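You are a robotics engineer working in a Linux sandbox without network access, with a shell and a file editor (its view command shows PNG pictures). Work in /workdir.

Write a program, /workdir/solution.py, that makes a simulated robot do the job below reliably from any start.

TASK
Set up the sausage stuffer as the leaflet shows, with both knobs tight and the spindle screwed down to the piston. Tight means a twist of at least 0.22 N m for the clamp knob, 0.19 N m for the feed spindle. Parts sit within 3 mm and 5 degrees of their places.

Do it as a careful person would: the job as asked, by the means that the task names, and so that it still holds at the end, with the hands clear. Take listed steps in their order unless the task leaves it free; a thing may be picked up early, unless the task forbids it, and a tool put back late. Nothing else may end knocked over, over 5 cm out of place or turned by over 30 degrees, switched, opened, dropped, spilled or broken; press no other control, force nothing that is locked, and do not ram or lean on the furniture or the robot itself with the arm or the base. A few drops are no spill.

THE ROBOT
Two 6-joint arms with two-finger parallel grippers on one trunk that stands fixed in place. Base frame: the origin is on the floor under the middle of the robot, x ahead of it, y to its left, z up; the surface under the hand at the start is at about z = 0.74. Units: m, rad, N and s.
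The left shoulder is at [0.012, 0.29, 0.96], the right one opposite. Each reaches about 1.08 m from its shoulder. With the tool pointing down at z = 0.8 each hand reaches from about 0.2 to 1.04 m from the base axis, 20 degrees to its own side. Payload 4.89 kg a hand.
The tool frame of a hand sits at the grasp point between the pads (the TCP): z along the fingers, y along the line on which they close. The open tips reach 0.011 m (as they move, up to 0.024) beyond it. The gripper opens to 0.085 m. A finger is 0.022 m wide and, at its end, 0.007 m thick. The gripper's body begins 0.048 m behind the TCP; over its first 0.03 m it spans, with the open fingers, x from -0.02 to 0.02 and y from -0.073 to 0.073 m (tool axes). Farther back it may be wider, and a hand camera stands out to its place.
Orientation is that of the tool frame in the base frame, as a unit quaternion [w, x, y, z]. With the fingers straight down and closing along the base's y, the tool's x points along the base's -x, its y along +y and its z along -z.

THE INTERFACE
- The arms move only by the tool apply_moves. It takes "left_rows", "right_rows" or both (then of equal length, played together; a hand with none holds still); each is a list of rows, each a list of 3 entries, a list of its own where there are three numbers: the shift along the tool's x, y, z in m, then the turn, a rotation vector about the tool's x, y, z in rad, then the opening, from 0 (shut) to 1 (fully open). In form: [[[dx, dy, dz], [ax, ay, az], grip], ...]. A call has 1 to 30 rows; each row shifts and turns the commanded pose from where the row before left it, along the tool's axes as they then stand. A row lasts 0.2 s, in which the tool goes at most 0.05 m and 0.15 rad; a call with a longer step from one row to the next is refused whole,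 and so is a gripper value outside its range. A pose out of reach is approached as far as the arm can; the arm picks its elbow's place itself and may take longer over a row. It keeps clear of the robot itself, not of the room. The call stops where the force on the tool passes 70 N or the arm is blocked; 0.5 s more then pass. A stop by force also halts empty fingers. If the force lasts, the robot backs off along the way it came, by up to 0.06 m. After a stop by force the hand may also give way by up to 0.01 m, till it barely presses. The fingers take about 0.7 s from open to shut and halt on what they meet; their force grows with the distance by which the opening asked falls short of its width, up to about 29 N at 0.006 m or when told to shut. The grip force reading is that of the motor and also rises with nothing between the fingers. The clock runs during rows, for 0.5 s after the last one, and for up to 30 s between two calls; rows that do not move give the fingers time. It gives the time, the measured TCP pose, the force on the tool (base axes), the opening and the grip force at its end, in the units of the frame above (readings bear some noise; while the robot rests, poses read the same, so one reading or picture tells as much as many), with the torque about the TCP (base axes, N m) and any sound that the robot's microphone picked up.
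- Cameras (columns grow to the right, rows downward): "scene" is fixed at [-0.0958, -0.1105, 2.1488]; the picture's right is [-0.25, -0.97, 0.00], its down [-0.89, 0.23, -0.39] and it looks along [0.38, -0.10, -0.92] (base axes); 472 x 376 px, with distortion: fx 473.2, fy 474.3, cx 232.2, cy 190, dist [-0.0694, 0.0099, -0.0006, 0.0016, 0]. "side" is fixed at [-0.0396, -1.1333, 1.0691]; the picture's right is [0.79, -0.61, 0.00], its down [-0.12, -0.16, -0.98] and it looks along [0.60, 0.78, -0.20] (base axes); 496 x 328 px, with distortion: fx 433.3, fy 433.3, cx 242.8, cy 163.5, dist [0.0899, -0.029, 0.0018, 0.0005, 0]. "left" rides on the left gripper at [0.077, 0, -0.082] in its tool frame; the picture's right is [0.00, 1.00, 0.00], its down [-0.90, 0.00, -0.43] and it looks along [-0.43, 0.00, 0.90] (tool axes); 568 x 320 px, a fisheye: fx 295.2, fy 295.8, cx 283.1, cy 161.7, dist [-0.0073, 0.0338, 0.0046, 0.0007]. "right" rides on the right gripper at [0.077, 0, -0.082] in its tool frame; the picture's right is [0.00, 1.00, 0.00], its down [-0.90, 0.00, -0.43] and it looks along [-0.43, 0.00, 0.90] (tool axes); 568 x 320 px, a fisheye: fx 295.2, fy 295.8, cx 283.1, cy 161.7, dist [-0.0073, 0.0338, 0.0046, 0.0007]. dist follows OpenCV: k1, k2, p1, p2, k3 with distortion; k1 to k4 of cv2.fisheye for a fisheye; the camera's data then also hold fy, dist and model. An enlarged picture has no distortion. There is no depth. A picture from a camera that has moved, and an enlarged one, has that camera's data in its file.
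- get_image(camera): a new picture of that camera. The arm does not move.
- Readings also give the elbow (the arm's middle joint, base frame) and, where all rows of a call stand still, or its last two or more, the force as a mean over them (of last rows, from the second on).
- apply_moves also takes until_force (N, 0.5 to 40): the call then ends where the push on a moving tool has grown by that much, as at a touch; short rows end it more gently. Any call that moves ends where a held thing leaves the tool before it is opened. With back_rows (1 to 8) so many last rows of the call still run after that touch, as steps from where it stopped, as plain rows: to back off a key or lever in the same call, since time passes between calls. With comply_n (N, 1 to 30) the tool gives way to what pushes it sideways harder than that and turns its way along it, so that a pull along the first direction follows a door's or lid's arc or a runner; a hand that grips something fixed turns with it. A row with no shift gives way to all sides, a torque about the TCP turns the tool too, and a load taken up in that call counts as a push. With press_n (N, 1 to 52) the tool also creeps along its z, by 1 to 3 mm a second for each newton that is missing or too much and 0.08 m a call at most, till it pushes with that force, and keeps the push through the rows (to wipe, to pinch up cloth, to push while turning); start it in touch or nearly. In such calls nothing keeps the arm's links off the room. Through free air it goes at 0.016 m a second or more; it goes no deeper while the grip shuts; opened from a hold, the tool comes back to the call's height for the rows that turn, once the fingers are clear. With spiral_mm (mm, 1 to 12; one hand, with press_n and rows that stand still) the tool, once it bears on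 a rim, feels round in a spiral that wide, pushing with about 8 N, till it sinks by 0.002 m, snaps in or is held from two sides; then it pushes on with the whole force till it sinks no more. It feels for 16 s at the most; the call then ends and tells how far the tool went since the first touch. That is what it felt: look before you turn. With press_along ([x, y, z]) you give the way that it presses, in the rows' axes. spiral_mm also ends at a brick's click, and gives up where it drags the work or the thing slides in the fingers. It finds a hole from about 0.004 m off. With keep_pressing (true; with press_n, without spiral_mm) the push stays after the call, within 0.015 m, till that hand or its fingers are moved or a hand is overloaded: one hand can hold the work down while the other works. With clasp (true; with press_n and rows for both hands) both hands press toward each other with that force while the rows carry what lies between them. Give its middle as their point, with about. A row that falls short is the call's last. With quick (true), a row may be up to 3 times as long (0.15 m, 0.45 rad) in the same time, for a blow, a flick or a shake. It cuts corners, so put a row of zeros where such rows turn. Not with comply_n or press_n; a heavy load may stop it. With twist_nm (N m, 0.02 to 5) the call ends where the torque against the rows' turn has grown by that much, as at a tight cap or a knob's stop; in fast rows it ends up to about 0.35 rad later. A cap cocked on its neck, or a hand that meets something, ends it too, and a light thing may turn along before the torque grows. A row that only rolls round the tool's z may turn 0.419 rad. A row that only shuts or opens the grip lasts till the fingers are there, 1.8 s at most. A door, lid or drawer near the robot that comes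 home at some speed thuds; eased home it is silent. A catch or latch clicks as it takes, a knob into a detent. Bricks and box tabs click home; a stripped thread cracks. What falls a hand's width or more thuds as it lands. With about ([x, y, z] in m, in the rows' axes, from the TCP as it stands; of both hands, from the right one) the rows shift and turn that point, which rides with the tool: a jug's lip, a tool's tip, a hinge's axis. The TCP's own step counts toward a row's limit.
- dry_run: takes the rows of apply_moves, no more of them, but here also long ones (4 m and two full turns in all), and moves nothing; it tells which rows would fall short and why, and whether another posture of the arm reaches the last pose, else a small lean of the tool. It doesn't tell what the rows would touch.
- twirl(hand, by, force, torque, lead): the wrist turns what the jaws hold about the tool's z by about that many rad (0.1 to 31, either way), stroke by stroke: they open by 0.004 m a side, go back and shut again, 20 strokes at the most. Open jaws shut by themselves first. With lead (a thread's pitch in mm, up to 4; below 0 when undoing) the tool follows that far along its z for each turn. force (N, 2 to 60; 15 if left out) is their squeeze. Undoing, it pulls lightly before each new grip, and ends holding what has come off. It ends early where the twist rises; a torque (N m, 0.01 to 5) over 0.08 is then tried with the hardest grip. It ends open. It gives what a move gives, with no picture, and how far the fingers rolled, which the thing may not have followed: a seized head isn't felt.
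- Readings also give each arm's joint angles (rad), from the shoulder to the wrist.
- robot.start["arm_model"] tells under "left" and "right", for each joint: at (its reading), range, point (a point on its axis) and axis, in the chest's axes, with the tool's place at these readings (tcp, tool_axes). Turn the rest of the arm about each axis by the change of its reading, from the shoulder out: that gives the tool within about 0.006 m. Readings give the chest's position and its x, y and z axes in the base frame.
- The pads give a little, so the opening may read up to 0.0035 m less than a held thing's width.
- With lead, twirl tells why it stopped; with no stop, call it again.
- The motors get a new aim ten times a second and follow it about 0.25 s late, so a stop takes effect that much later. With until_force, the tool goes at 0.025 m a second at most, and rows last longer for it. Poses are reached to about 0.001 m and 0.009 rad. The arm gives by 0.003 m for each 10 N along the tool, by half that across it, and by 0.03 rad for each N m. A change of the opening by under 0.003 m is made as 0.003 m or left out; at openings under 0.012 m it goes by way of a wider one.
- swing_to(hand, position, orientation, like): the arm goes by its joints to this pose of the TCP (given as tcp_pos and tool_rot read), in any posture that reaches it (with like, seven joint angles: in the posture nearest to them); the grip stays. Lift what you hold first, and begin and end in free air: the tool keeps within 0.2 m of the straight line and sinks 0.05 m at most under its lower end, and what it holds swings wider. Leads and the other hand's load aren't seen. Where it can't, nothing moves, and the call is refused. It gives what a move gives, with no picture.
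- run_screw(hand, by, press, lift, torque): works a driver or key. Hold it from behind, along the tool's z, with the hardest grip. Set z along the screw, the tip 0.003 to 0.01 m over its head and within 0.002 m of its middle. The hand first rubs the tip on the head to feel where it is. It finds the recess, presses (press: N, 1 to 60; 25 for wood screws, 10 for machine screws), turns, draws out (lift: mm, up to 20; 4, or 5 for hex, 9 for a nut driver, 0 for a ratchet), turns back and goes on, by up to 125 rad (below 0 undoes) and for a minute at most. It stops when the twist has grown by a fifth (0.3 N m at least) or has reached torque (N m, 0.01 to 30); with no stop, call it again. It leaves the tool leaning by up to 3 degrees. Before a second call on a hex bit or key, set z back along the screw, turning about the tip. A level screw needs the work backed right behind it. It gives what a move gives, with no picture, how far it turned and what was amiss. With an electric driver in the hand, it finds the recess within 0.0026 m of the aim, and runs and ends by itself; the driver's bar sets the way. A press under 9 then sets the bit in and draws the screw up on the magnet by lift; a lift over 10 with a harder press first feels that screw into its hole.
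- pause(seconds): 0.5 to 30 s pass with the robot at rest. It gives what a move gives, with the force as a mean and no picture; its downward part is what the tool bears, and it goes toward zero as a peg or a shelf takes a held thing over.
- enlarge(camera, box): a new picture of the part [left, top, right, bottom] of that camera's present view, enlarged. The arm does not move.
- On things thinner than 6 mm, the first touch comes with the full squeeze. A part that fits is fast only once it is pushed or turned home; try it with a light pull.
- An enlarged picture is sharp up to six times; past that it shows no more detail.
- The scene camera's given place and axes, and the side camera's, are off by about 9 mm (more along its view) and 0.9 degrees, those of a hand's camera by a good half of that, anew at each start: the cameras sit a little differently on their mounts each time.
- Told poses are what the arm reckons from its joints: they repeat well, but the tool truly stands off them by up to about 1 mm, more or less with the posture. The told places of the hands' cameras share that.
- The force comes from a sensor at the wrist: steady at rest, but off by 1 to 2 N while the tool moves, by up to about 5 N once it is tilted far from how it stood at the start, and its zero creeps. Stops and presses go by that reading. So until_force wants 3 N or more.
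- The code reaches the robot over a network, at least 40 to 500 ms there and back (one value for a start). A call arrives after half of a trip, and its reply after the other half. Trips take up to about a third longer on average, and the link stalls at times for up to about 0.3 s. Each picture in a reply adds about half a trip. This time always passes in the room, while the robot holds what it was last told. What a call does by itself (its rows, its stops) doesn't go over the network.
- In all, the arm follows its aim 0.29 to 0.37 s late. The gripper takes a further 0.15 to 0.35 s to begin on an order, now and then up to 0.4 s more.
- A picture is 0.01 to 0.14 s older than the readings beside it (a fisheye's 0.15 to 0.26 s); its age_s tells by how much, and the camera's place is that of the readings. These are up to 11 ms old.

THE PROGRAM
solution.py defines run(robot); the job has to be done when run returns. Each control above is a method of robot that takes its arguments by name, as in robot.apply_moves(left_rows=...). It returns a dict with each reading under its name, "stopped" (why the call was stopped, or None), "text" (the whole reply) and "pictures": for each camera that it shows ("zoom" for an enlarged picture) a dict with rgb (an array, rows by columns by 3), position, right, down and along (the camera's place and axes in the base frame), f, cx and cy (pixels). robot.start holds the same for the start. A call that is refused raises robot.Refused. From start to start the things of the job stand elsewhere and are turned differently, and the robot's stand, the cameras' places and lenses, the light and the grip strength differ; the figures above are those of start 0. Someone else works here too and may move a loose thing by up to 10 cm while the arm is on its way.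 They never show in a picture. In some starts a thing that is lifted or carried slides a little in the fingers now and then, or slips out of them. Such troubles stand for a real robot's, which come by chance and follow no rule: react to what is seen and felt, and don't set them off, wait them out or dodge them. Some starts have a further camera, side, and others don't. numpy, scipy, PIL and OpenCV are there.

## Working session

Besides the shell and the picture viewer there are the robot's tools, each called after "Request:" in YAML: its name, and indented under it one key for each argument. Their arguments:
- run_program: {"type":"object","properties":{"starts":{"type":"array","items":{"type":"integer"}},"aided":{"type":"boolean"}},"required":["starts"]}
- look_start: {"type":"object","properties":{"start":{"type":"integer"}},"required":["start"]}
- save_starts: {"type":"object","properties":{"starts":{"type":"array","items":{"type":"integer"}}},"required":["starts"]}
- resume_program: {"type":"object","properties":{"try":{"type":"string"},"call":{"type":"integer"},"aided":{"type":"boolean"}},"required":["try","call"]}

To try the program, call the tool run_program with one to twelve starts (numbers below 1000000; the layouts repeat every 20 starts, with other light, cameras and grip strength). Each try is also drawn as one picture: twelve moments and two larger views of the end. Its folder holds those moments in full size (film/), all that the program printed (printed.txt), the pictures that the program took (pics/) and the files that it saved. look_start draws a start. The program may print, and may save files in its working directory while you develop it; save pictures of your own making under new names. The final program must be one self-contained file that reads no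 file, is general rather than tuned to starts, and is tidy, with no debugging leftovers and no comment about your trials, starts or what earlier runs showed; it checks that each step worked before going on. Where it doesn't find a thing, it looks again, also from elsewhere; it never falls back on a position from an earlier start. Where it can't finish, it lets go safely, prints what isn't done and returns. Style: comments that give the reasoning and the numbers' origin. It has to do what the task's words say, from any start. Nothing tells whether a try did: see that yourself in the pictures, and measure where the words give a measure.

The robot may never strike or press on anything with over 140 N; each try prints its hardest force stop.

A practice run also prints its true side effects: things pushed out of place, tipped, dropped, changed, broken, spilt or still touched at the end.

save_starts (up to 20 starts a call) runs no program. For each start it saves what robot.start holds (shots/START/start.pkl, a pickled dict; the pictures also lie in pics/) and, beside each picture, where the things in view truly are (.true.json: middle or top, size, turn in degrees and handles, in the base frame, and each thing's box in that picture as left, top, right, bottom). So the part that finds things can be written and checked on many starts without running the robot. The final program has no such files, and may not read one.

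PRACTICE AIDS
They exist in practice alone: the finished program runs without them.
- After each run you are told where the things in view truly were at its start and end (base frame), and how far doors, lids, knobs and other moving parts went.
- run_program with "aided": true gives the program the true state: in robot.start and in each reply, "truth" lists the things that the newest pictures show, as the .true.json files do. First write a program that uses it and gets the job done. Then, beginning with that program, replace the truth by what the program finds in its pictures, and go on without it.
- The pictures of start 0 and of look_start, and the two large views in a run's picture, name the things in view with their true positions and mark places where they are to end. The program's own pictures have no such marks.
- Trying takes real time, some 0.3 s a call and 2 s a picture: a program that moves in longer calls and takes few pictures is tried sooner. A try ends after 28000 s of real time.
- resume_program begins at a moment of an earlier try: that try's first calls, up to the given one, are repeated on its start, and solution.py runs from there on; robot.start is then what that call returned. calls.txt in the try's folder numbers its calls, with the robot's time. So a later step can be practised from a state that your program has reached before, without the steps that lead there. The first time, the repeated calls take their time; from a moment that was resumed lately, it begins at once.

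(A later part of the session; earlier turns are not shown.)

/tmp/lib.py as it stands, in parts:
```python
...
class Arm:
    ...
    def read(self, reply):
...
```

View /tmp/a.png

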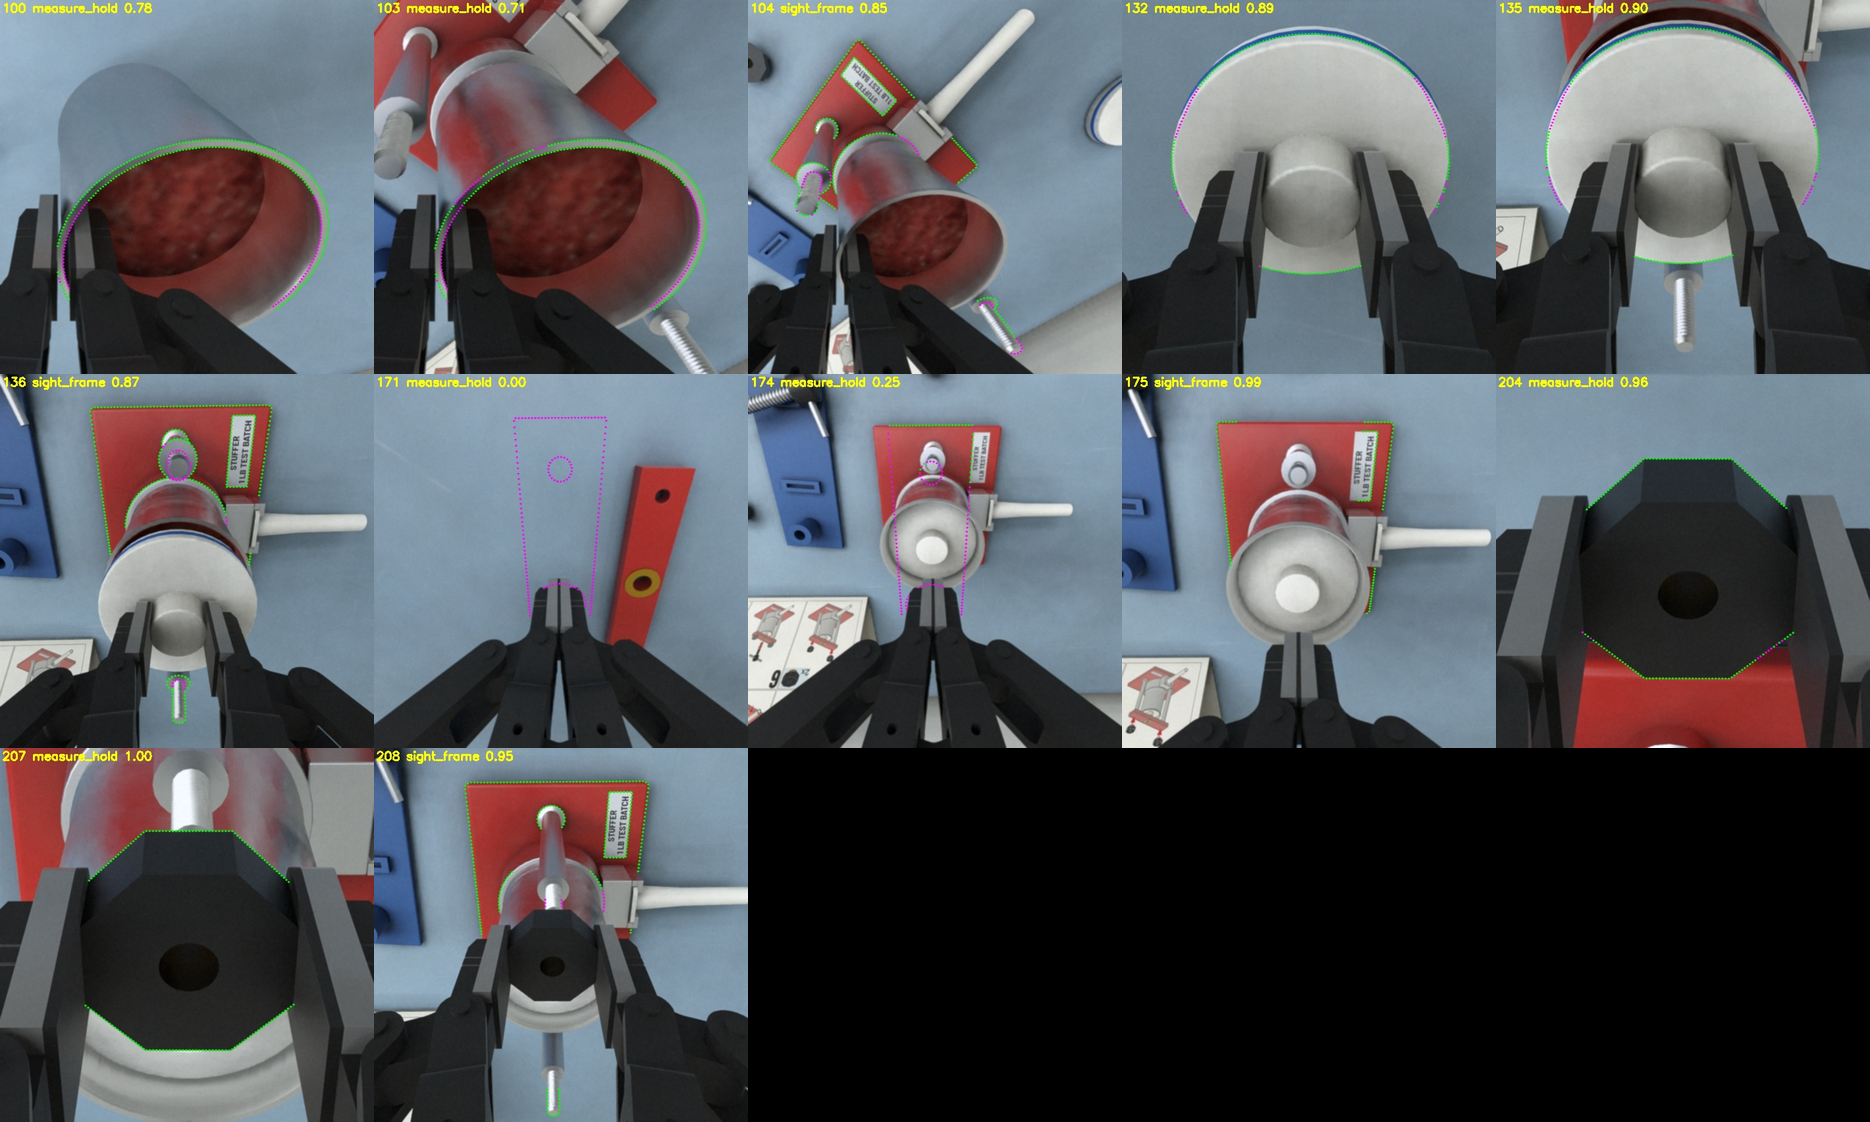

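```bash
cd /workdir
ls runs/014_start0/pics | tr '\n' ' '; cat > /tmp/t1.py <<'E'
exec(open('/workdir/dev/tools.py').read())
V=pickle.load(open('/workdir/runs/004_start0/views.pkl','rb'))
print(type(V),len(V),[ (i,v.get('tag')) for i,v in enumerate(V)] if isinstance(V[0],dict) else type(V[0]))
E
python3 /tmp/t1.py
```

```text
115_zoom.json 115_zoom.png 118_zoom.json 118_zoom.png 124_zoom.json 124_zoom.png 128_zoom.json 128_zoom.png 129_zoom.json 129_zoom.png 144_zoom.json 144_zoom.png 151_zoom.json 151_zoom.png 154_zoom.json 154_zoom.png 160_zoom.json 160_zoom.png 163_zoom.json 163_zoom.png 164_zoom.json 164_zoom.png 187_zoom.json 187_zoom.png 194_zoom.json 194_zoom.png 197_zoom.json 197_zoom.png 203_zoom.json 203_zoom.png 206_zoom.json 206_zoom.png 207_zoom.json 207_zoom.png 223_zoom.json 223_zoom.png 230_zoom.json 230_zoom.png 233_zoom.json 233_zoom.png 238_zoom.json 238_zoom.png 242_zoom.json 242_zoom.png 243_zoom.json 243_zoom.png <class 'list'> 43 [(0, 'frame'), (1, 'frame'), (2, 'frame'), (3, 'frame'), (4, 'frame'), (5, 'frame'), (6, 'frame'), (7, 'frame'), (8, 'frame'), (9, 'frame'), (10, 'frame'), (11, 'frame'), (12, 'frame'), (13, 'frame'), (14, 'frame'), (15, 'fingers'), (16, 'fingers'), (17, 'fingers'), (18, 'fingers'), (19, 'fingers'), (20, 'horn'), (21, 'horn'), (22, 'horn'), (23, 'spindle'), (24, 'spindle'), (25, 'spindle'), (26, 'knob'), (27, 'knob'), (28, 'knob'), (29, 'frame'), (30, 'frame'), (31, 'frame'), (32, 'frame'), (33, 'slot'), (34, 'slot'), (35, 'barrel'), (36, 'barrel'), (37, 'barrel'), (38, 'piston'), (39, 'piston'), (40, 'bridge'), (41, 'bridge'), (42, 'bridge')]
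```

```bash
cd /workdir && ls && wc -l src/*.py dev/*.py
```

```text
__pycache__
b.sh
dev
l.sh
mont.py
pics
runs
shots
solution.py
src
start0
   98 src/a_base.py
   52 src/b0_solid.py
   73 src/b1_models.py
  185 src/b_arm.py
   26 src/c_cam.py
  178 src/d_fit.py
  135 src/e_find.py
  117 src/f_scene.py
   96 src/g_job.py
  154 src/h_pick.py
   46 src/i_place.py
   20 dev/m_dry.py
   35 dev/m_survey.py
   22 dev/m_t1.py
   23 dev/m_t2.py
   54 dev/m_views.py
   68 dev/rec.py
   73 dev/tools.py
 1455 total
```

```bash
cd /workdir && cat src/a_base.py src/b0_solid.py src/b1_models.py
```

```text
import functools
import itertools
import math
from collections import namedtuple

import cv2
import numpy as np
from scipy.ndimage import map_coordinates
from scipy.spatial import ConvexHull
from scipy.spatial.transform import Rotation

MM = 1e-3
DEG = math.pi / 180
EX, EY, EZ = np.eye(3)


class Failed(Exception):
    """A step could not be done; the text says what is missing."""


# ----------------------------------------------------------------------------
# Poses (4x4 matrices)
# ----------------------------------------------------------------------------

def unit(v):
    v = np.asarray(v, float)
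    return v / np.maximum(np.linalg.norm(v, axis=-1, keepdims=True), 1e-12)


def pose(position=(0, 0, 0), axes=None):
    T = np.eye(4)
    T[:3, 3] = position
    if axes is not None:
        T[:3, :3] = axes
    return T


def shift(x=0.0, y=0.0, z=0.0):
    return pose((x, y, z))


def turn(vector):
    return pose(axes=cv2.Rodrigues(np.asarray(vector, float))[0])


def rotvec(T):
    return Rotation.from_matrix(T[:3, :3]).as_rotvec()


def inv(T):
    return pose(-T[:3, :3].T @ T[:3, 3], T[:3, :3].T)


def apply(T, points):
    return np.asarray(points, float) @ T[:3, :3].T + T[:3, 3]


def moved(T, vector):
    """T shifted along the base's axes."""
    return pose(vector) @ T


def upright(position, yaw=0.0):
    return pose(position) @ turn(EZ * yaw)


def yaw_of(T):
    return math.atan2(T[1, 0], T[0, 0])


def frame_from(position, z, x):
    """The pose with this z axis whose x axis is as near to x as can be."""
    z = unit(z)
    y = unit(np.cross(z, x))
    return pose(position, np.column_stack([np.cross(y, z), y, z]))


def tool_down(position, yaw):
    """Fingers straight down; yaw is the bearing of the side that carries the camera."""
    return frame_from(position, -EZ, (math.cos(yaw), math.sin(yaw), 0))


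def angle_between(a, b):
    return math.acos(np.clip(unit(a) @ unit(b), -1, 1))


def swing(a, b):
    """Rotation vector of the shortest turn from direction a to direction b."""
    return unit(np.cross(a, b)) * angle_between(a, b)


def wrap(angle, period=2 * math.pi):
    return (angle + period / 2) % period - period / 2


def gap_between(A, B):
    """Distance and angle between two poses."""
    return np.linalg.norm(A[:3, 3] - B[:3, 3]), np.linalg.norm(rotvec(inv(A) @ B))


# ----------------------------------------------------------------------------
# Shapes. Everything is a list of convex solids; the same solids give the
# outlines to fit, tell what hides what, and keep the hands clear of things.
# ----------------------------------------------------------------------------

class Solid:
    """A convex piece. `look` names the contrast at its outline (see CONTRAST); None means it is not fitted."""

    def __init__(self, corners_mm, look=None):
        self.corners = np.array(corners_mm, float) * MM
        self.look = look
        self.planes = np.unique(ConvexHull(self.corners).equations.round(7), axis=0)
        self.middle = self.corners.mean(0)
        self.radius = np.linalg.norm(self.corners - self.middle, axis=1).max()

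    def distance(self, points):
        """A lower bound of each point's distance from the solid; negative inside."""
        return (points @ self.planes[:, :3].T + self.planes[:, 3]).max(1)

    def entry(self, eye, points):
        """Where the rays from the eye to the points enter the solid (1 is at the point); inf if they miss it."""
        height = self.planes[:, :3] @ eye + self.planes[:, 3]
        rate = (points - eye) @ self.planes[:, :3].T
        crossing = -height / np.where(np.abs(rate) < 1e-12, 1e-12, rate)
        near = np.where(rate < 0, crossing, -np.inf).max(1)
        far = np.where(rate >= 0, crossing, np.inf).min(1)
        return np.where((near < far) & (far > 0), near, np.inf)


def placed(shape, T):
    return [Solid(apply(T, solid.corners) / MM, solid.look) for solid in shape]


def box(x, y, z, look=None):
    return Solid(list(itertools.product(x, y, z)), look)


def rings(profile, sides=40, at=(0, 0)):
    """Corners of a body of revolution about z, from (radius, z) pairs."""
    a = np.arange(sides) * 2 * math.pi / sides
    return np.vstack([np.column_stack([at[0] + r * np.cos(a), at[1] + r * np.sin(a), np.full(sides, z)]) for r, z in profile])


def lathe(profile, look=None, sides=40, at=(0, 0)):
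    return Solid(rings(profile, sides, at), look)


def disc(radius, z, look, at=(0, 0)):
    """A round mark or a hole's mouth, lying on a face at height z."""
    return lathe([(radius, z), (radius, z + 0.05)], look, at=at)


# The parts' measures (mm) come from enlarged pictures taken from several sides.

# Frame: origin on the table under the seat's axis, x along the posts, the outlet toward -y.
PLATE_TOP, SEAT_TOP, SHOULDER, STUD_TOP, POST_X = 15, 51, 162, 188, 70
SLOT_Y, SLOT_TOP = -72.1, 50    # middle of the outlet's slot, which is 37.6 x 5.1 mm


def frame_shape():
    bevel = [(0, 1, 1), (1, 0, 1), (1, 1, 0), (0.3, 1, 0.3), (1, 0.3, 0.3), (0.3, 0.3, 1), (0.42, 0.42, 0.42)]
    plate = [(sx * (99.6 - 3.4 * u), -4.95 + sy * (79.6 - 3.4 * v), 9.2 + sz * (5.8 - 3.4 * w))
             for sx, sy, sz in itertools.product((-1, 1), repeat=3) for u, v, w in bevel]
    shape = [Solid(plate, "red"),
             box((32, 92), (-70.1, -50.1), (PLATE_TOP, PLATE_TOP + 0.1), "bright"),     # label
             lathe([(46.5, PLATE_TOP), (46.5, SEAT_TOP - 0.3)]),
             disc(46.85, SEAT_TOP + 0.2, "bright"),
             lathe([(39, SEAT_TOP + 0.4), (39, 57), (36, 59.8)]),                        # spigot inside the barrel
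             disc(10.9, 59.9, "dark"),
             box((-24, 24), (-79, -44), (PLATE_TOP, SLOT_TOP))]                          # outlet
    for at in ((POST_X, 0), (-POST_X, 0)):
        shape += [disc(12, 20.8, "bright", at),
                  lathe([(7.8, 21), (7.8, SHOULDER - 0.6)], sides=16, at=at),
                  disc(8, SHOULDER - 0.3, "white", at),
                  lathe([(3.9, SHOULDER), (3.9, STUD_TOP - 1.5), (2.9, STUD_TOP - 0.5)], "steel", 16, at)]
    return shape


def horn_shape():
    """Origin in the middle of the flange's back, z toward the tip."""
    flange = [(sx * a, sy * b, z) for sx in (-1, 1) for sy in (-1, 1) for a, b in ((18, 15), (15, 18)) for z in (0, 3.6)]
    return [Solid(flange, "white"), lathe([(11.7, 3.6), (8.5, 53)], "white"), lathe([(8.5, 53), (8.05, 112)], "white")]


def spindle_shape():
    """Origin at the screw's tip, z toward the hub, x along the handle."""
    bar = rings([(4, 0)], 16)[:, :2]
    return [lathe([(15, 84), (15, 106.5), (13.5, 108)], "black"), lathe([(5, 0), (6.3, 1.5), (6.3, 84)], "steel", 24),
            *(Solid([(side * x, y, 97.5 + z) for x in (14, 50) for y, z in bar], "steel") for side in (-1, 1))]


# The other parts have their origins in the middle of their undersides.
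SHAPES = {
    "frame": frame_shape(),
    "horn": horn_shape(),
    "spindle": spindle_shape(),
    "barrel": [lathe([(42.5, 0), (42.5, 99.5)]), disc(43, 99.9, "white"), disc(40.85, 100, "red")],
    "piston": [lathe([(37, 0), (39.5, 3), (39.5, 15), (38.5, 16)], "white"), lathe([(13, 16), (13, 31), (12, 32)])],
    "bridge": [box((-88, 88), (-17, 17), (0.3, 13.7), "red"), disc(14.1, 14.3, "brass"), disc(7.45, 14.5, "bore"),
               disc(4.75, 13.8, "hole", (POST_X, 0)), disc(4.75, 13.8, "hole", (-POST_X, 0))],
    "knob": [lathe([(17.05, 7.7), (17.05, 20)], "black", 8), lathe([(9, 0), (9, 7.7)], sides=16)],
    "board": [box((-110, 110), (-45, 45), (0, 8), "blue"), lathe([(16, 8), (16, 38)], sides=16, at=(85, 0))],
    # In the frame's axes: the horn in its slot, the fingers on it, and their links above.
    "horn space": [box((-14, 14), (-186, -85), (22, 100)), box((-32, 32), (-135, -95), (20, 100)),
                   box((-62, 62), (-140, -85), (60, 100))],
    "leaflet": [Solid([(x, y, z) for y in (-210, 210) for x, z in ((0, 0), (125, 265), (193, 0))])],
}


def fingertips(gap):
    """How far the tips reach beyond the TCP: 24 mm when shut and 11 mm when open, on the arc of 57 mm links."""
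    return -0.033 + math.sqrt(0.057 ** 2 - (gap / 2 - 0.006) ** 2)


def hand_boxes(gap):
    """The gripper as boxes in the tool's axes (mm): pad, carrier and links of each finger, then body and camera."""
    tip, half = fingertips(gap) / MM, gap / 2 / MM
    boxes = []
    for side in (-1, 1):
        boxes += [((-11, 11), (side * half, side * (half + 7)), (tip - 10, tip)),
                  ((-11, 11), (side * half, side * (half + 12)), (tip - 38, tip - 9)),
                  ((-19, 19), (side * min(half, 20), side * min(half + 42, 73)), (-78, tip - 38))]
    return boxes + [((-38, 38), (-45, 45), (-145, -72)), ((38, 104), (-22, 22), (-135, -76))]
```

```bash
cd /workdir && cat src/b_arm.py src/c_cam.py
```

```text
# ----------------------------------------------------------------------------
# Arms
# ----------------------------------------------------------------------------

MAX_GAP = 0.085
ROW_TURN = 0.14         # rad a row; the interface allows 0.15
ROW_ROLL = 0.40         # rad a row about the tool's z alone; it allows 0.419
JOINT_MARGIN = 0.02     # rad kept from the ends of the joints' ranges


class Kinematics:
    """The arm's joints, from robot.start["arm_model"], to tell beforehand what is in reach."""

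    def __init__(self, model, chest):
        self.used = [i for i, (low, high) in enumerate(model["range"]) if high > low]
        self.at = np.array(model["at"])[self.used]
        self.low, self.high = (np.array(model["range"])[self.used] + (JOINT_MARGIN, -JOINT_MARGIN)).T
        self.points = apply(chest, np.array(model["point"])[self.used])
        self.axes = unit(np.array(model["axis"])[self.used]) @ chest[:3, :3].T
        x, _, z = np.array(model["tool_axes"])
        self.tool = chest @ frame_from(model["tcp"], z, x)

    def forward(self, q):
        """The tool's pose, and a point and the direction of each joint's axis."""
        T, points, axes = np.eye(4), [], []
        for point, axis, angle in zip(self.points, self.axes, q - self.at):
            points.append(T[:3, :3] @ point + T[:3, 3])
            axes.append(T[:3, :3] @ axis)
            step = turn(axis * angle)
            step[:3, 3] = point - step[:3, :3] @ point
            T = T @ step
        return T @ self.tool, np.array(points), np.array(axes)

    def solve(self, goal, q):
        """Joint angles near q that reach the goal, or None."""
        q = np.array(q, float)
        for _ in range(30):
            T, points, axes = self.forward(q)
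            miss = np.r_[goal[:3, 3] - T[:3, 3], cv2.Rodrigues(goal[:3, :3] @ T[:3, :3].T)[0].ravel()]
            if np.abs(miss).max() < 1e-3:
                return q
            J = np.vstack([np.cross(axes, T[:3, 3] - points).T, axes.T])
            step = np.linalg.solve(J.T @ J + 1e-4 * np.eye(6), J.T @ miss)
            q += step / max(1.0, np.abs(step).max() / 0.5)
        return None

    def allowed(self, q):
        """Inside the ranges, with the elbow bent and the wrist's axes well apart."""
        return q is not None and (q > self.low).all() and (q < self.high).all() and q[2] > 0.12 and abs(math.sin(q[4])) > 0.3

    def posture(self, goal):
        """Joint angles at the goal, in the same posture as at the start; None if it is out of reach."""
        q = self.at
        for T in between(self.tool, goal, roll_between(self.tool, goal), (0.35, 0.7, 1)):
            found = self.solve(T, q)
            q = q if found is None else found
        if found is not None:
            found[5] = wrap(found[5])
        return found if self.allowed(found) else None

    def follow(self, poses, q):
        """Joint angles at the end of a path, or None if some pose of it is out of reach."""
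        for T in poses:
            q = self.solve(T, q)
            if not self.allowed(q):
                return None
        return q


def between(A, B, roll, fractions):
    """Poses on the straight way from A to B: the tool's z swings the short way while the tool rolls by `roll`."""
    lean = swing(A[:3, 2], B[:3, 2])
    return [pose(A[:3, 3] + s * (B[:3, 3] - A[:3, 3]), (turn(lean * s) @ A @ turn(EZ * roll * s))[:3, :3])
            for s in fractions]


def roll_between(A, B):
    return yaw_of(inv(turn(swing(A[:3, 2], B[:3, 2])) @ A) @ B)


class Arm:
    def __init__(self, robot, side):
        start = robot.start
        self.robot, self.side = robot, side
        chest = pose(start["chest position"], np.array(start["chest axes"]).T)
        self.joints = Kinematics(start["arm_model"][side], chest)
        self.grip = 1.0
        self.read(start)

    def read(self, reply):
        def value(name):
            return np.array(reply[f"{self.side}_{name}"], float)

        self.T = pose(value("tcp_pos"), Rotation.from_quat(np.roll(value("tool_rot"), -1)).as_matrix())
        self.q = value("joint angles")[self.joints.used]
        self.force = value("mean force" if f"{self.side}_mean force" in reply else "contact_force")
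        self.torque = value("torque")
        self.gap = float(value("finger_gap"))
        self.stopped = reply.get("stopped")
        self.aim = self.T       # the commanded pose, as far as it is known
        self.reply = reply
        return reply

    @property
    def position(self):
        return self.T[:3, 3].copy()

    def route(self, start, goal, q):
        """The roll with which a straight move reaches the goal, and the joints there; None if none does."""
        short = roll_between(start, goal)
        for roll in (short, short - math.copysign(2 * math.pi, short)):
            span = max(gap_between(start, goal)[0] / 0.15, angle_between(start[:3, 2], goal[:3, 2]) / 0.4, abs(roll) / 1.5)
            end = self.joints.follow(between(start, goal, roll, np.linspace(0, 1, int(span) + 2)[1:]), q)
            if end is not None:
                return roll, end
        return None

    def path(self, goals, speed=0.04):
        """One pose a row on straight legs through the goals, each begun and ended gently; None if out of reach."""
        poses, start, q = [], self.aim, self.q
        for goal in goals:
            route = self.route(start, goal, q)
            if route is None:
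                return None
            roll, q = route
            angle = math.hypot(roll, angle_between(start[:3, 2], goal[:3, 2]))
            count = math.ceil(max(gap_between(start, goal)[0] / speed, angle / ROW_TURN))
            steps = np.r_[1 / 3, 2 / 3, np.ones(count - 1), 2 / 3, 1 / 3] if count > 1 else np.ones(1)
            poses += between(start, goal, roll, np.cumsum(steps) / steps.sum())
            start = goal
        return poses

    def row(self, step=np.eye(4)):
        return [[float(v) for v in step[:3, 3]], [float(v) for v in rotvec(step)], float(self.grip)]

    def rows_through(self, poses):
        return [self.row(inv(A) @ B) for A, B in zip([self.aim] + poses, poses)]

    def confirms(self, poses):
        """Whether the robot, which also knows its body and its other arm, can follow these poses."""
        rows = self.rows_through(poses[::-math.ceil(len(poses) / 30)][::-1])
        try:
            return "fall short" not in self.robot.dry_run(**{f"{self.side}_rows": rows})["text"]
        except self.robot.Refused:
            return False

    def play(self, rows, **options):
        """Runs rows, 30 to a call, until one call is stopped."""
        for first in range(0, len(rows), 30):
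            before = aim = self.aim
            for step, angle, _ in rows[first:first + 30]:
                aim = aim @ pose(step) @ turn(angle)
            self.read(self.robot.apply_moves(**{f"{self.side}_rows": rows[first:first + 30]}, **options))
            if self.stopped:
                break
            # The joints stick up to 1 mm from their aim. After a short move the sum of the rows therefore tells
            # the commanded pose better than the reading does, which then counts for a third.
            miss = inv(aim) @ self.T
            if gap_between(before, aim)[0] < 0.06 and gap_between(aim, self.T)[0] < 0.002:
                self.aim = aim @ pose(miss[:3, 3] / 3) @ turn(rotvec(miss) / 3)

    def move(self, *goals, speed=0.04, rest=1, **options):
        """Straight moves at `speed` m a row, then a rest of some rows."""
        poses = self.path(goals, speed)
        if poses is None:
            raise Failed(f"the {self.side} hand cannot reach {np.round(goals[-1][:3, 3], 3)}")
        self.play(self.rows_through(poses) + [self.row()] * rest, **options)

    def settle(self, goal, point, tolerance=0.35 * MM):
        """Moves to the goal, and hops there anew until a point of the tool (its own axes) is right, seen from above."""
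        self.move(goal, speed=0.01, rest=2)
        for _ in range(4):
            if np.linalg.norm((apply(self.T, point) - apply(goal, point))[:2]) < tolerance:
                break
            self.move(moved(goal, 0.004 * EZ), goal, speed=0.004, rest=2)

    def aim_gap(self, gap):
        """Sets the opening for the rows to come; 0 is the full grip."""
        self.grip = float(np.clip(gap / MAX_GAP, 0, 1))

    def set_gap(self, gap):
        self.aim_gap(gap)
        self.play([self.row()] * 3)


# ----------------------------------------------------------------------------
# Pictures
# ----------------------------------------------------------------------------

def camera_pose(picture):
    return frame_from(picture["position"], picture["along"], picture["right"])


def lens_pixels(picture, rays):
    """Pixels of rays (camera axes) in a plain picture, through its lens's distortion."""
    x, y, z = np.asarray(rays, float).T
    k = picture["dist"]
    if picture["model"] == "fisheye":
        r = np.maximum(np.hypot(x, y), 1e-9)
        a = np.arctan2(r, z)
        scale = a * (1 + k[0] * a ** 2 + k[1] * a ** 4 + k[2] * a ** 6 + k[3] * a ** 8) / r
        u, v = x * scale, y * scale
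    else:
        x, y = x / z, y / z
        r2 = x * x + y * y
        scale = 1 + k[0] * r2 + k[1] * r2 ** 2 + k[4] * r2 ** 3
        u = x * scale + 2 * k[2] * x * y + k[3] * (r2 + 2 * x * x)
        v = y * scale + k[2] * (r2 + 2 * y * y) + 2 * k[3] * x * y
    return np.column_stack([picture["f"] * u + picture["cx"], picture["fy"] * v + picture["cy"]])
```

```bash
cd /workdir && cat src/d_fit.py src/e_find.py
```

```text
# Colours are taken relative to the table's, which undoes each camera's cast. The blue-grey table then reads
# (1, 1, 1) times its shading, and log(red / blue) is 0 on it and 0.18 on anything white, black or steel.

def warmth(r, g, b):
    return np.log((r + 0.05) / (b + 0.05))


def ramp(value, low, high):
    return np.clip((value - low) / (high - low), 0, 1)


# For each look, the quantities that are higher inside a piece than around it, scaled to about grey levels.
# Any one of them may show the edge: black plastic, for one, shines as bright as the table in glancing light.
CONTRAST = {
    "red": lambda r, g, b: [140 * (r - g)],
    "white": lambda r, g, b: [140 * g, 300 * (r - b)],
    "bright": lambda r, g, b: [140 * g],
    "dark": lambda r, g, b: [-140 * g],
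    "black": lambda r, g, b: [-50 * (r + g + b), 25 * ramp(warmth(r, g, b), 0, 0.2)],
    "steel": lambda r, g, b: [45 * ramp(warmth(r, g, b), -0.02, 0.18)],
    "brass": lambda r, g, b: [140 * (g - b)],
    "bore": lambda r, g, b: [140 * (b - g)],
    "hole": lambda r, g, b: [140 * (0.5 * g - r)],
    "blue": lambda r, g, b: [140 * (b - r)],
}


class View:
    """An enlarged (pinhole) picture. `fix` leads from the camera's told pose to its true one."""

    def __init__(self, picture, told=None, fix=np.eye(4), hiders=(), table_colour=(1.0, 1.0, 1.0)):
        self.rgb = cv2.GaussianBlur(picture["rgb"].astype(np.float32), (0, 0), 0.8) / np.float32(table_colour)
        self.f, self.centre = picture["f"], np.array([picture["cx"], picture["cy"]])
        self.size = np.array(self.rgb.shape[1::-1])
        self.told, self.fix = camera_pose(picture) if told is None else told, fix
        self.hiders = list(hiders)

    @property
    def T(self):
        return self.told @ self.fix

    def pixels(self, rays):
        return self.f * rays[:, :2] / np.maximum(rays[:, 2:], 1e-3) + self.centre

    def project(self, points):
        return self.pixels(apply(inv(self.T), points))

    def holds(self, pixels, margin=0):
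        return ((pixels >= margin) & (pixels <= self.size - 1 - margin)).all(-1)

    def footprint(self, z):
        """Where the picture's corners lie on a level plane, up to 0.55 m from under the camera."""
        corners = np.array([[u, v] for u in (0, self.size[0]) for v in (0, self.size[1])])
        rays = np.column_stack([(corners - self.centre) / self.f, np.ones(4)]) @ self.T[:3, :3].T
        return self.T[:2, 3] + np.clip(rays[:, :2] * (self.T[2, 3] - z) / np.maximum(-rays[:, 2:], 0.05), -0.55, 0.55)

    def colours(self, pixels):
        x, y = np.moveaxis(np.atleast_3d(pixels).astype(np.float32), -1, 0)
        return cv2.remap(self.rgb, x, y, cv2.INTER_LINEAR, borderMode=cv2.BORDER_REPLICATE)

    def open_pixels(self):
        """False where the hiders (the camera's own fingers) are in the way, with 15 px to spare."""
        u, v = np.meshgrid(*(np.linspace(0, n - 1, n // 8) for n in self.size))
        rays = np.column_stack([(np.column_stack([u.ravel(), v.ravel()]) - self.centre) / self.f, np.ones(u.size)])
        free = np.ones(u.size, bool)
        for shape, place in self.hiders:
            there = apply(inv(place) @ self.T, np.vstack([np.zeros(3), rays]))
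            for solid in shape:
                free &= np.isinf(solid.entry(there[0], there[1:]))
        free = cv2.erode(free.reshape(u.shape).astype(np.uint8), np.ones((5, 5), np.uint8))
        return cv2.resize(free, tuple(self.size), interpolation=cv2.INTER_NEAREST)

    def outline(self, shape, T, spacing=5.0):
        """Visible outline points of a shape at T: in its own axes, their outward normals, their solids' numbers."""
        to_camera = inv(self.T) @ T
        points, normals, owners = [np.zeros((0, 3))], [np.zeros((0, 2))], [np.zeros(0, int)]
        for number, solid in enumerate(shape):
            rays = apply(to_camera, solid.corners)
            if solid.look is None or rays[:, 2].min() < 0.02:
                continue
            flat = self.pixels(rays)
            loop = cv2.convexHull(flat.astype(np.float32), returnPoints=False).ravel()
            sides = flat[np.roll(loop, -1)] - flat[loop]
            lengths = np.linalg.norm(sides, axis=1)
            ends = np.cumsum(lengths)
            count = int(np.clip(ends[-1] / spacing, 16, 400))
            along = (np.arange(count) + 0.5) * ends[-1] / count
            k = np.searchsorted(ends, along)
            back = ((ends[k] - along) / lengths[k])[:, None]
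            points.append(solid.corners[loop[k]] * back + solid.corners[np.roll(loop, -1)[k]] * (1 - back))
            normals.append(unit(sides[k][:, ::-1] * (1, -1)))
            owners.append(np.full(count, number))
        points, normals, owners = np.vstack(points), np.vstack(normals), np.concatenate(owners)
        seen = self.holds(self.pixels(apply(to_camera, points)), 3)
        points, normals, owners = points[seen], normals[seen], owners[seen]

        # A point is left out behind any solid, and in front of one that looks the same.
        eye = inv(to_camera)[:3, 3]
        seen = np.ones(len(points), bool)
        looks = np.array([str(solid.look) for solid in shape])[owners]
        limit = 1 - 0.7 * MM / np.linalg.norm(points - eye, axis=1)
        for number, solid in enumerate(shape):
            entry = solid.entry(eye, points)
            seen &= (owners == number) | ((entry > limit) & ((looks != solid.look) | np.isinf(entry)))
        for other, place in self.hiders:
            there = apply(inv(place) @ T, np.vstack([eye, points]))
            for solid in other:
                seen &= solid.entry(there[0], there[1:]) > limit
        return points[seen], normals[seen], owners[seen]

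    def edges(self, shape, T, reach):
        """Looks up to `reach` m to both sides of the outline for each piece's kind of edge.

        Returns the outline's points, normals and owners, the edge's offset along the normal (px) and its strength.
        """
        points, normals, owners = self.outline(shape, T)
        if len(points) == 0:
            return points, normals, owners, np.zeros(0), np.zeros(0)
        rays = apply(inv(self.T) @ T, points)
        reach = max(2.5, reach * self.f / np.median(rays[:, 2]))
        steps = np.arange(-math.ceil(reach) - 2, math.ceil(reach) + 3)
        across = self.pixels(rays)[:, None] + steps[:, None] * normals[:, None]
        tangents = normals[:, None, ::-1] * (1, -1)
        colours = sum(self.colours(across + k * tangents) for k in (-1.5, 0, 1.5)) / 3
        fall, steps = np.zeros((len(points), len(steps) - 2)), steps[1:-1]
        for number in np.unique(owners):
            profiles = np.array(CONTRAST[shape[number].look](*np.moveaxis(colours[owners == number], -1, 0)))
            fall[owners == number] = (profiles[..., :-2] - profiles[..., 2:]).max(0)
        peaks = (fall[:, 1:-1] >= fall[:, :-2]) & (fall[:, 1:-1] >= fall[:, 2:])
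        merit = np.sqrt(np.maximum(fall[:, 1:-1], 0)) * peaks * np.exp(-0.5 * (steps[1:-1] / reach) ** 2)
        rows, best = np.arange(len(points)), merit.argmax(1) + 1
        before, top, after = (fall[rows, best + k] for k in (-1, 0, 1))
        offsets = steps[best] + np.clip(0.5 * (after - before) / np.maximum(2 * top - before - after, 1e-6), -0.5, 0.5)
        return points, normals, owners, offsets, np.where(merit.max(1) > 0, top, 0.0)


def twist(values):
    return pose(values[:3]) @ turn(values[3:])


def fit(shape, T, views, freedom, reach, camera_freedom=None):
    """Moves a shape from T until its outline lies on the pictures' edges.

    `freedom` is the spread allowed along and about the shape's own axes. With `camera_freedom`, the views' common
    camera correction is fitted too. Returns the pose and the share of the outline that found its edge.
    """
    first, first_fix = T, views[0].fix
    spread = np.r_[freedom, camera_freedom] if camera_freedom is not None else np.array(freedom, float)
    for stage in np.r_[reach * 0.72 ** np.arange(max(0, math.log(0.8 * MM / reach, 0.72))), [0.8 * MM] * 3]:
        rows, offsets, weights, scales = [], [], [], []
        for view in views:
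            points, normals, _, offset, strength = view.edges(shape, T, stage)
            to_camera = inv(view.T) @ T
            rays = apply(to_camera, points)
            slope = view.f / rays[:, 2:] * np.column_stack([normals, -(normals * rays[:, :2]).sum(1) / rays[:, 2]])
            own = slope @ to_camera[:3, :3]
            rows.append(np.hstack([own, np.cross(points, own), -slope, -np.cross(rays, slope)])[:, :len(spread)])
            offsets.append(offset)
            weights.append(np.clip((strength - 4) / 12, 0, 1))
            scales.append(np.maximum(0.7, 0.35 * stage * view.f / rays[:, 2]))
        J, offset, weight, scale = np.vstack(rows), *map(np.concatenate, (offsets, weights, scales))
        if weight.sum() < 10:
            return T, 0.0
        drift = np.concatenate([np.r_[D[:3, 3], rotvec(D)] for D in (inv(first) @ T, inv(first_fix) @ views[0].fix)])
        step = np.zeros(len(spread))
        for _ in range(4):
            # Neighbouring points err together, so each counts as good to only three times the robust scale.
            w = weight / (1 + ((offset - J @ step) / scale) ** 2) / (3 * scale) ** 2
            step = np.linalg.solve(J.T @ (J * w[:, None]) + np.diag(spread ** -2.0),
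                                   J.T @ (w * offset) - drift[:len(spread)] / spread ** 2)
        T = T @ twist(step[:6])
        if camera_freedom is not None:
            fix = views[0].fix @ twist(step[6:])
            for view in views:
                view.fix = fix
    return T, float(np.mean((weight > 0.3) & (np.abs(offset - J @ step) < 2 * scale)))


# ----------------------------------------------------------------------------
# Finding things: colour templates on a top view give candidates, and the
# outline fit confirms and refines them.
# ----------------------------------------------------------------------------

TABLE_Z = 0.74          # from the task's description


def lying(height, dip):
    """Rest pose of a long part whose z points along +x and down by `dip`, with its own x level."""
    return frame_from((0, 0, height), (math.cos(dip), 0, -math.sin(dip)), EY)


FLAT = (0.01, 0.01, 0.003, 0.003, 0.003, 0.2)       # stands flat on the table
ROUND = (0.01, 0.01, 0.003, 0.003, 0.003, 1e-4)     # the same, with no turn to be seen
LOOSE = (0.008, 0.008, 0.008, 0.15, 0.15, 0.2)      # may lean on the drying board

# name: rest pose, height of its outline (m), turn after which its template repeats (degrees),
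# colour of its surroundings, freedom in the fit
SEARCH = {
    "frame": (np.eye(4), 0.015, 180, "not red", FLAT),
    "barrel": (np.eye(4), 0.100, 0, "not red", ROUND),
    "bridge": (np.eye(4), 0.010, 180, "not red", FLAT),
    "piston": (np.eye(4), 0.012, 0, "ground", ROUND),
    "horn": (lying(0.020, 5 * DEG), 0.016, 360, "ground", LOOSE),
    "spindle": (lying(0.009, -4 * DEG), 0.014, 360, "ground", LOOSE),
    "knob": (np.eye(4), 0.014, 0, "ground", FLAT),
    "board": (np.eye(4), 0.006, 180, "not blue", FLAT),
}


# Plainer shapes for two templates. Of the frame only the plate's border counts, since what stands on it shows
# elsewhere from every viewpoint; of the barrel only the meat, which also colours the inner wall.
TEMPLATES = {"frame": [box((-99, 99), (-84, 74), (0, 15), "red"), lathe([(60, 0), (60, 16)])],
             "barrel": [lathe([(43, 0), (43, 99)]), disc(40, 100, "red")]}


def colour_maps(rgb):
    """How well each pixel (0 to 1) agrees with each look."""
    r, g, b = np.moveaxis(rgb, -1, 0)
    warm = warmth(r, g, b)
    red = ramp(np.log((r + 0.05) / (g + 0.05)), 0.25, 0.5)
    brass = ramp(np.log((g + 0.05) / (b + 0.05)), 0.4, 0.7)
    blue = ramp(-warm, 0.15, 0.3)
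    ground = 1 - ramp(warm, 0.06, 0.12)
    neutral = (1 - ground) * (1 - red) * (1 - brass)
    return {"red": red, "not red": 1 - red, "blue": blue, "not blue": 1 - blue, "brass": brass,
            "ground": ground, "table": ground * (1 - blue), "steel": neutral, "bright": 1 - red,
            "white": neutral * ramp(g, 0.7, 1.0), "black": neutral * (1 - ramp(g, 0.8, 1.2))}


class TopView:
    """The colour maps of some pictures on a level plane, `cell` m to the pixel; rows run along y, columns along x."""

    def __init__(self, views, z, cell):
        spots = np.vstack([view.footprint(z) for view in views])
        self.corner, self.cell = spots.min(0), cell
        x, y = np.meshgrid(*(np.arange(low, high, cell) for low, high in zip(spots.min(0), spots.max(0))))
        sums, count = {}, np.zeros(x.shape, np.float32)
        for view in views:
            pixels = view.project(np.column_stack([x.ravel(), y.ravel(), np.full(x.size, z)])).reshape(*x.shape, 2)
            known = cv2.remap(view.open_pixels(), *np.moveaxis(pixels.astype(np.float32), -1, 0), cv2.INTER_NEAREST)
            count += known
            for look, values in colour_maps(view.colours(pixels)).items():
                sums[look] = sums.get(look, 0) + values * known
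        # What no picture shows counts neither for nor against a match.
        self.maps = {look: np.where(count > 0, total / np.maximum(count, 1), np.float32(0.45)) for look, total in sums.items()}

    def template(self, shape, T, around):
        """Masks by look for a shape seen from above; with `around`, also one for a band 6 to 14 mm outside it."""
        size = 2 * int(max(np.linalg.norm(apply(T, solid.corners)[:, :2], axis=1).max() for solid in shape) / self.cell) + 19
        fine = self.cell / 3
        labels = np.zeros((3 * size, 3 * size), np.uint8)
        looks = [None] + sorted({solid.look for solid in shape if solid.look in self.maps})
        for solid in sorted(shape, key=lambda s: apply(T, s.corners)[:, 2].max()):
            flat = np.int32(np.round(apply(T, solid.corners)[:, :2] / fine) + 3 * size // 2)
            cv2.fillConvexPoly(labels, cv2.convexHull(flat), 1 + (looks.index(solid.look) if solid.look in looks else 0))
        masks = [(look, labels == 1 + k) for k, look in enumerate(looks) if look]
        if around:
            away = cv2.distanceTransform(np.uint8(labels == 0), cv2.DIST_L2, 3) * fine
            masks.append((around, (away > 0.006) & (away < 0.014)))
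        # Cells on a mask's border count little, since the shape's tilt and the viewpoint shift it.
        masks = [(look, cv2.resize(np.float32(mask), (size, size), interpolation=cv2.INTER_AREA) ** 4) for look, mask in masks]
        return [(look, mask / mask.sum()) for look, mask in masks]

    def matches(self, shape, rest, yaws, around, count):
        """The best few (score, x and y, yaw), at least 3 cm apart. The mask that agrees least gives the score."""
        scores = [np.min([cv2.filter2D(self.maps[look], -1, mask, borderType=cv2.BORDER_CONSTANT)
                          for look, mask in self.template(shape, turn(EZ * yaw) @ rest, around)], axis=0) for yaw in yaws]
        best, which, found = np.max(scores, axis=0), np.argmax(scores, axis=0), []
        for _ in range(count):
            row, column = np.unravel_index(best.argmax(), best.shape)
            found.append((best[row, column], self.corner + self.cell * np.array([column, row]), yaws[which[row, column]]))
            cv2.circle(best, (int(column), int(row)), int(0.03 / self.cell), 0, -1)
        return found


def variants(name, T):
    """Poses that look alike in a template, and so all have to be tried in the fit."""
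    if name in ("frame", "board"):
        return [T, T @ turn(EZ * math.pi)]
    if name == "knob":
        return [T @ turn(EZ * a * DEG) for a in (0, 15, 30)]
    if name == "horn":
        return [T @ turn(EZ * a * DEG) for a in (0, -20, 20, 45)]
    if name == "spindle":
        return [T @ turn(EZ * a * DEG) for a in (-12, 12)]
    return [T]


def best_fit(name, guesses, views, freedom, reach):
    return max((fit(SHAPES[name], T, views, freedom, reach) for T in guesses), key=lambda result: result[1])


def find(name, view, table_z):
    """All (quality, pose) of things of this name in the picture, the best first."""
    rest, height, period, around, freedom = SEARCH[name]
    top = TopView([view], table_z + height, 0.004 if name in ("frame", "board") else 0.002)
    yaws = np.arange(0, max(period, 1), 10) * DEG
    found = []
    for score, spot, yaw in top.matches(TEMPLATES.get(name, SHAPES[name]), rest, yaws, around, 4 if name == "knob" else 2):
        if score > 0.5:
            T, share = best_fit(name, variants(name, upright((*spot, table_z), yaw) @ rest), [view], freedom, 0.007)
            found.append((score * share, T))
    return sorted((item for item in found if item[0] > 0.3), key=lambda item: -item[0])


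def find_leaflet(views, table_z):
    """(quality, pose) of the leaflet, by its lower edge: 0.42 m of white with table before it and beside it."""
    edge = [box((3, 11), (-205, 205), (0, 1), "steel"), box((-26, -6), (-210, 210), (0, 1), "ground"),
            *(box((-10, 4), (side * 222, side * 240), (0, 1), "table") for side in (-1, 1))]
    score, spot, yaw = TopView(views, table_z, 0.004).matches(edge, np.eye(4), np.arange(-45, 46, 2.5) * DEG, None, 1)[0]
    return score, upright((*spot, table_z), yaw)
```

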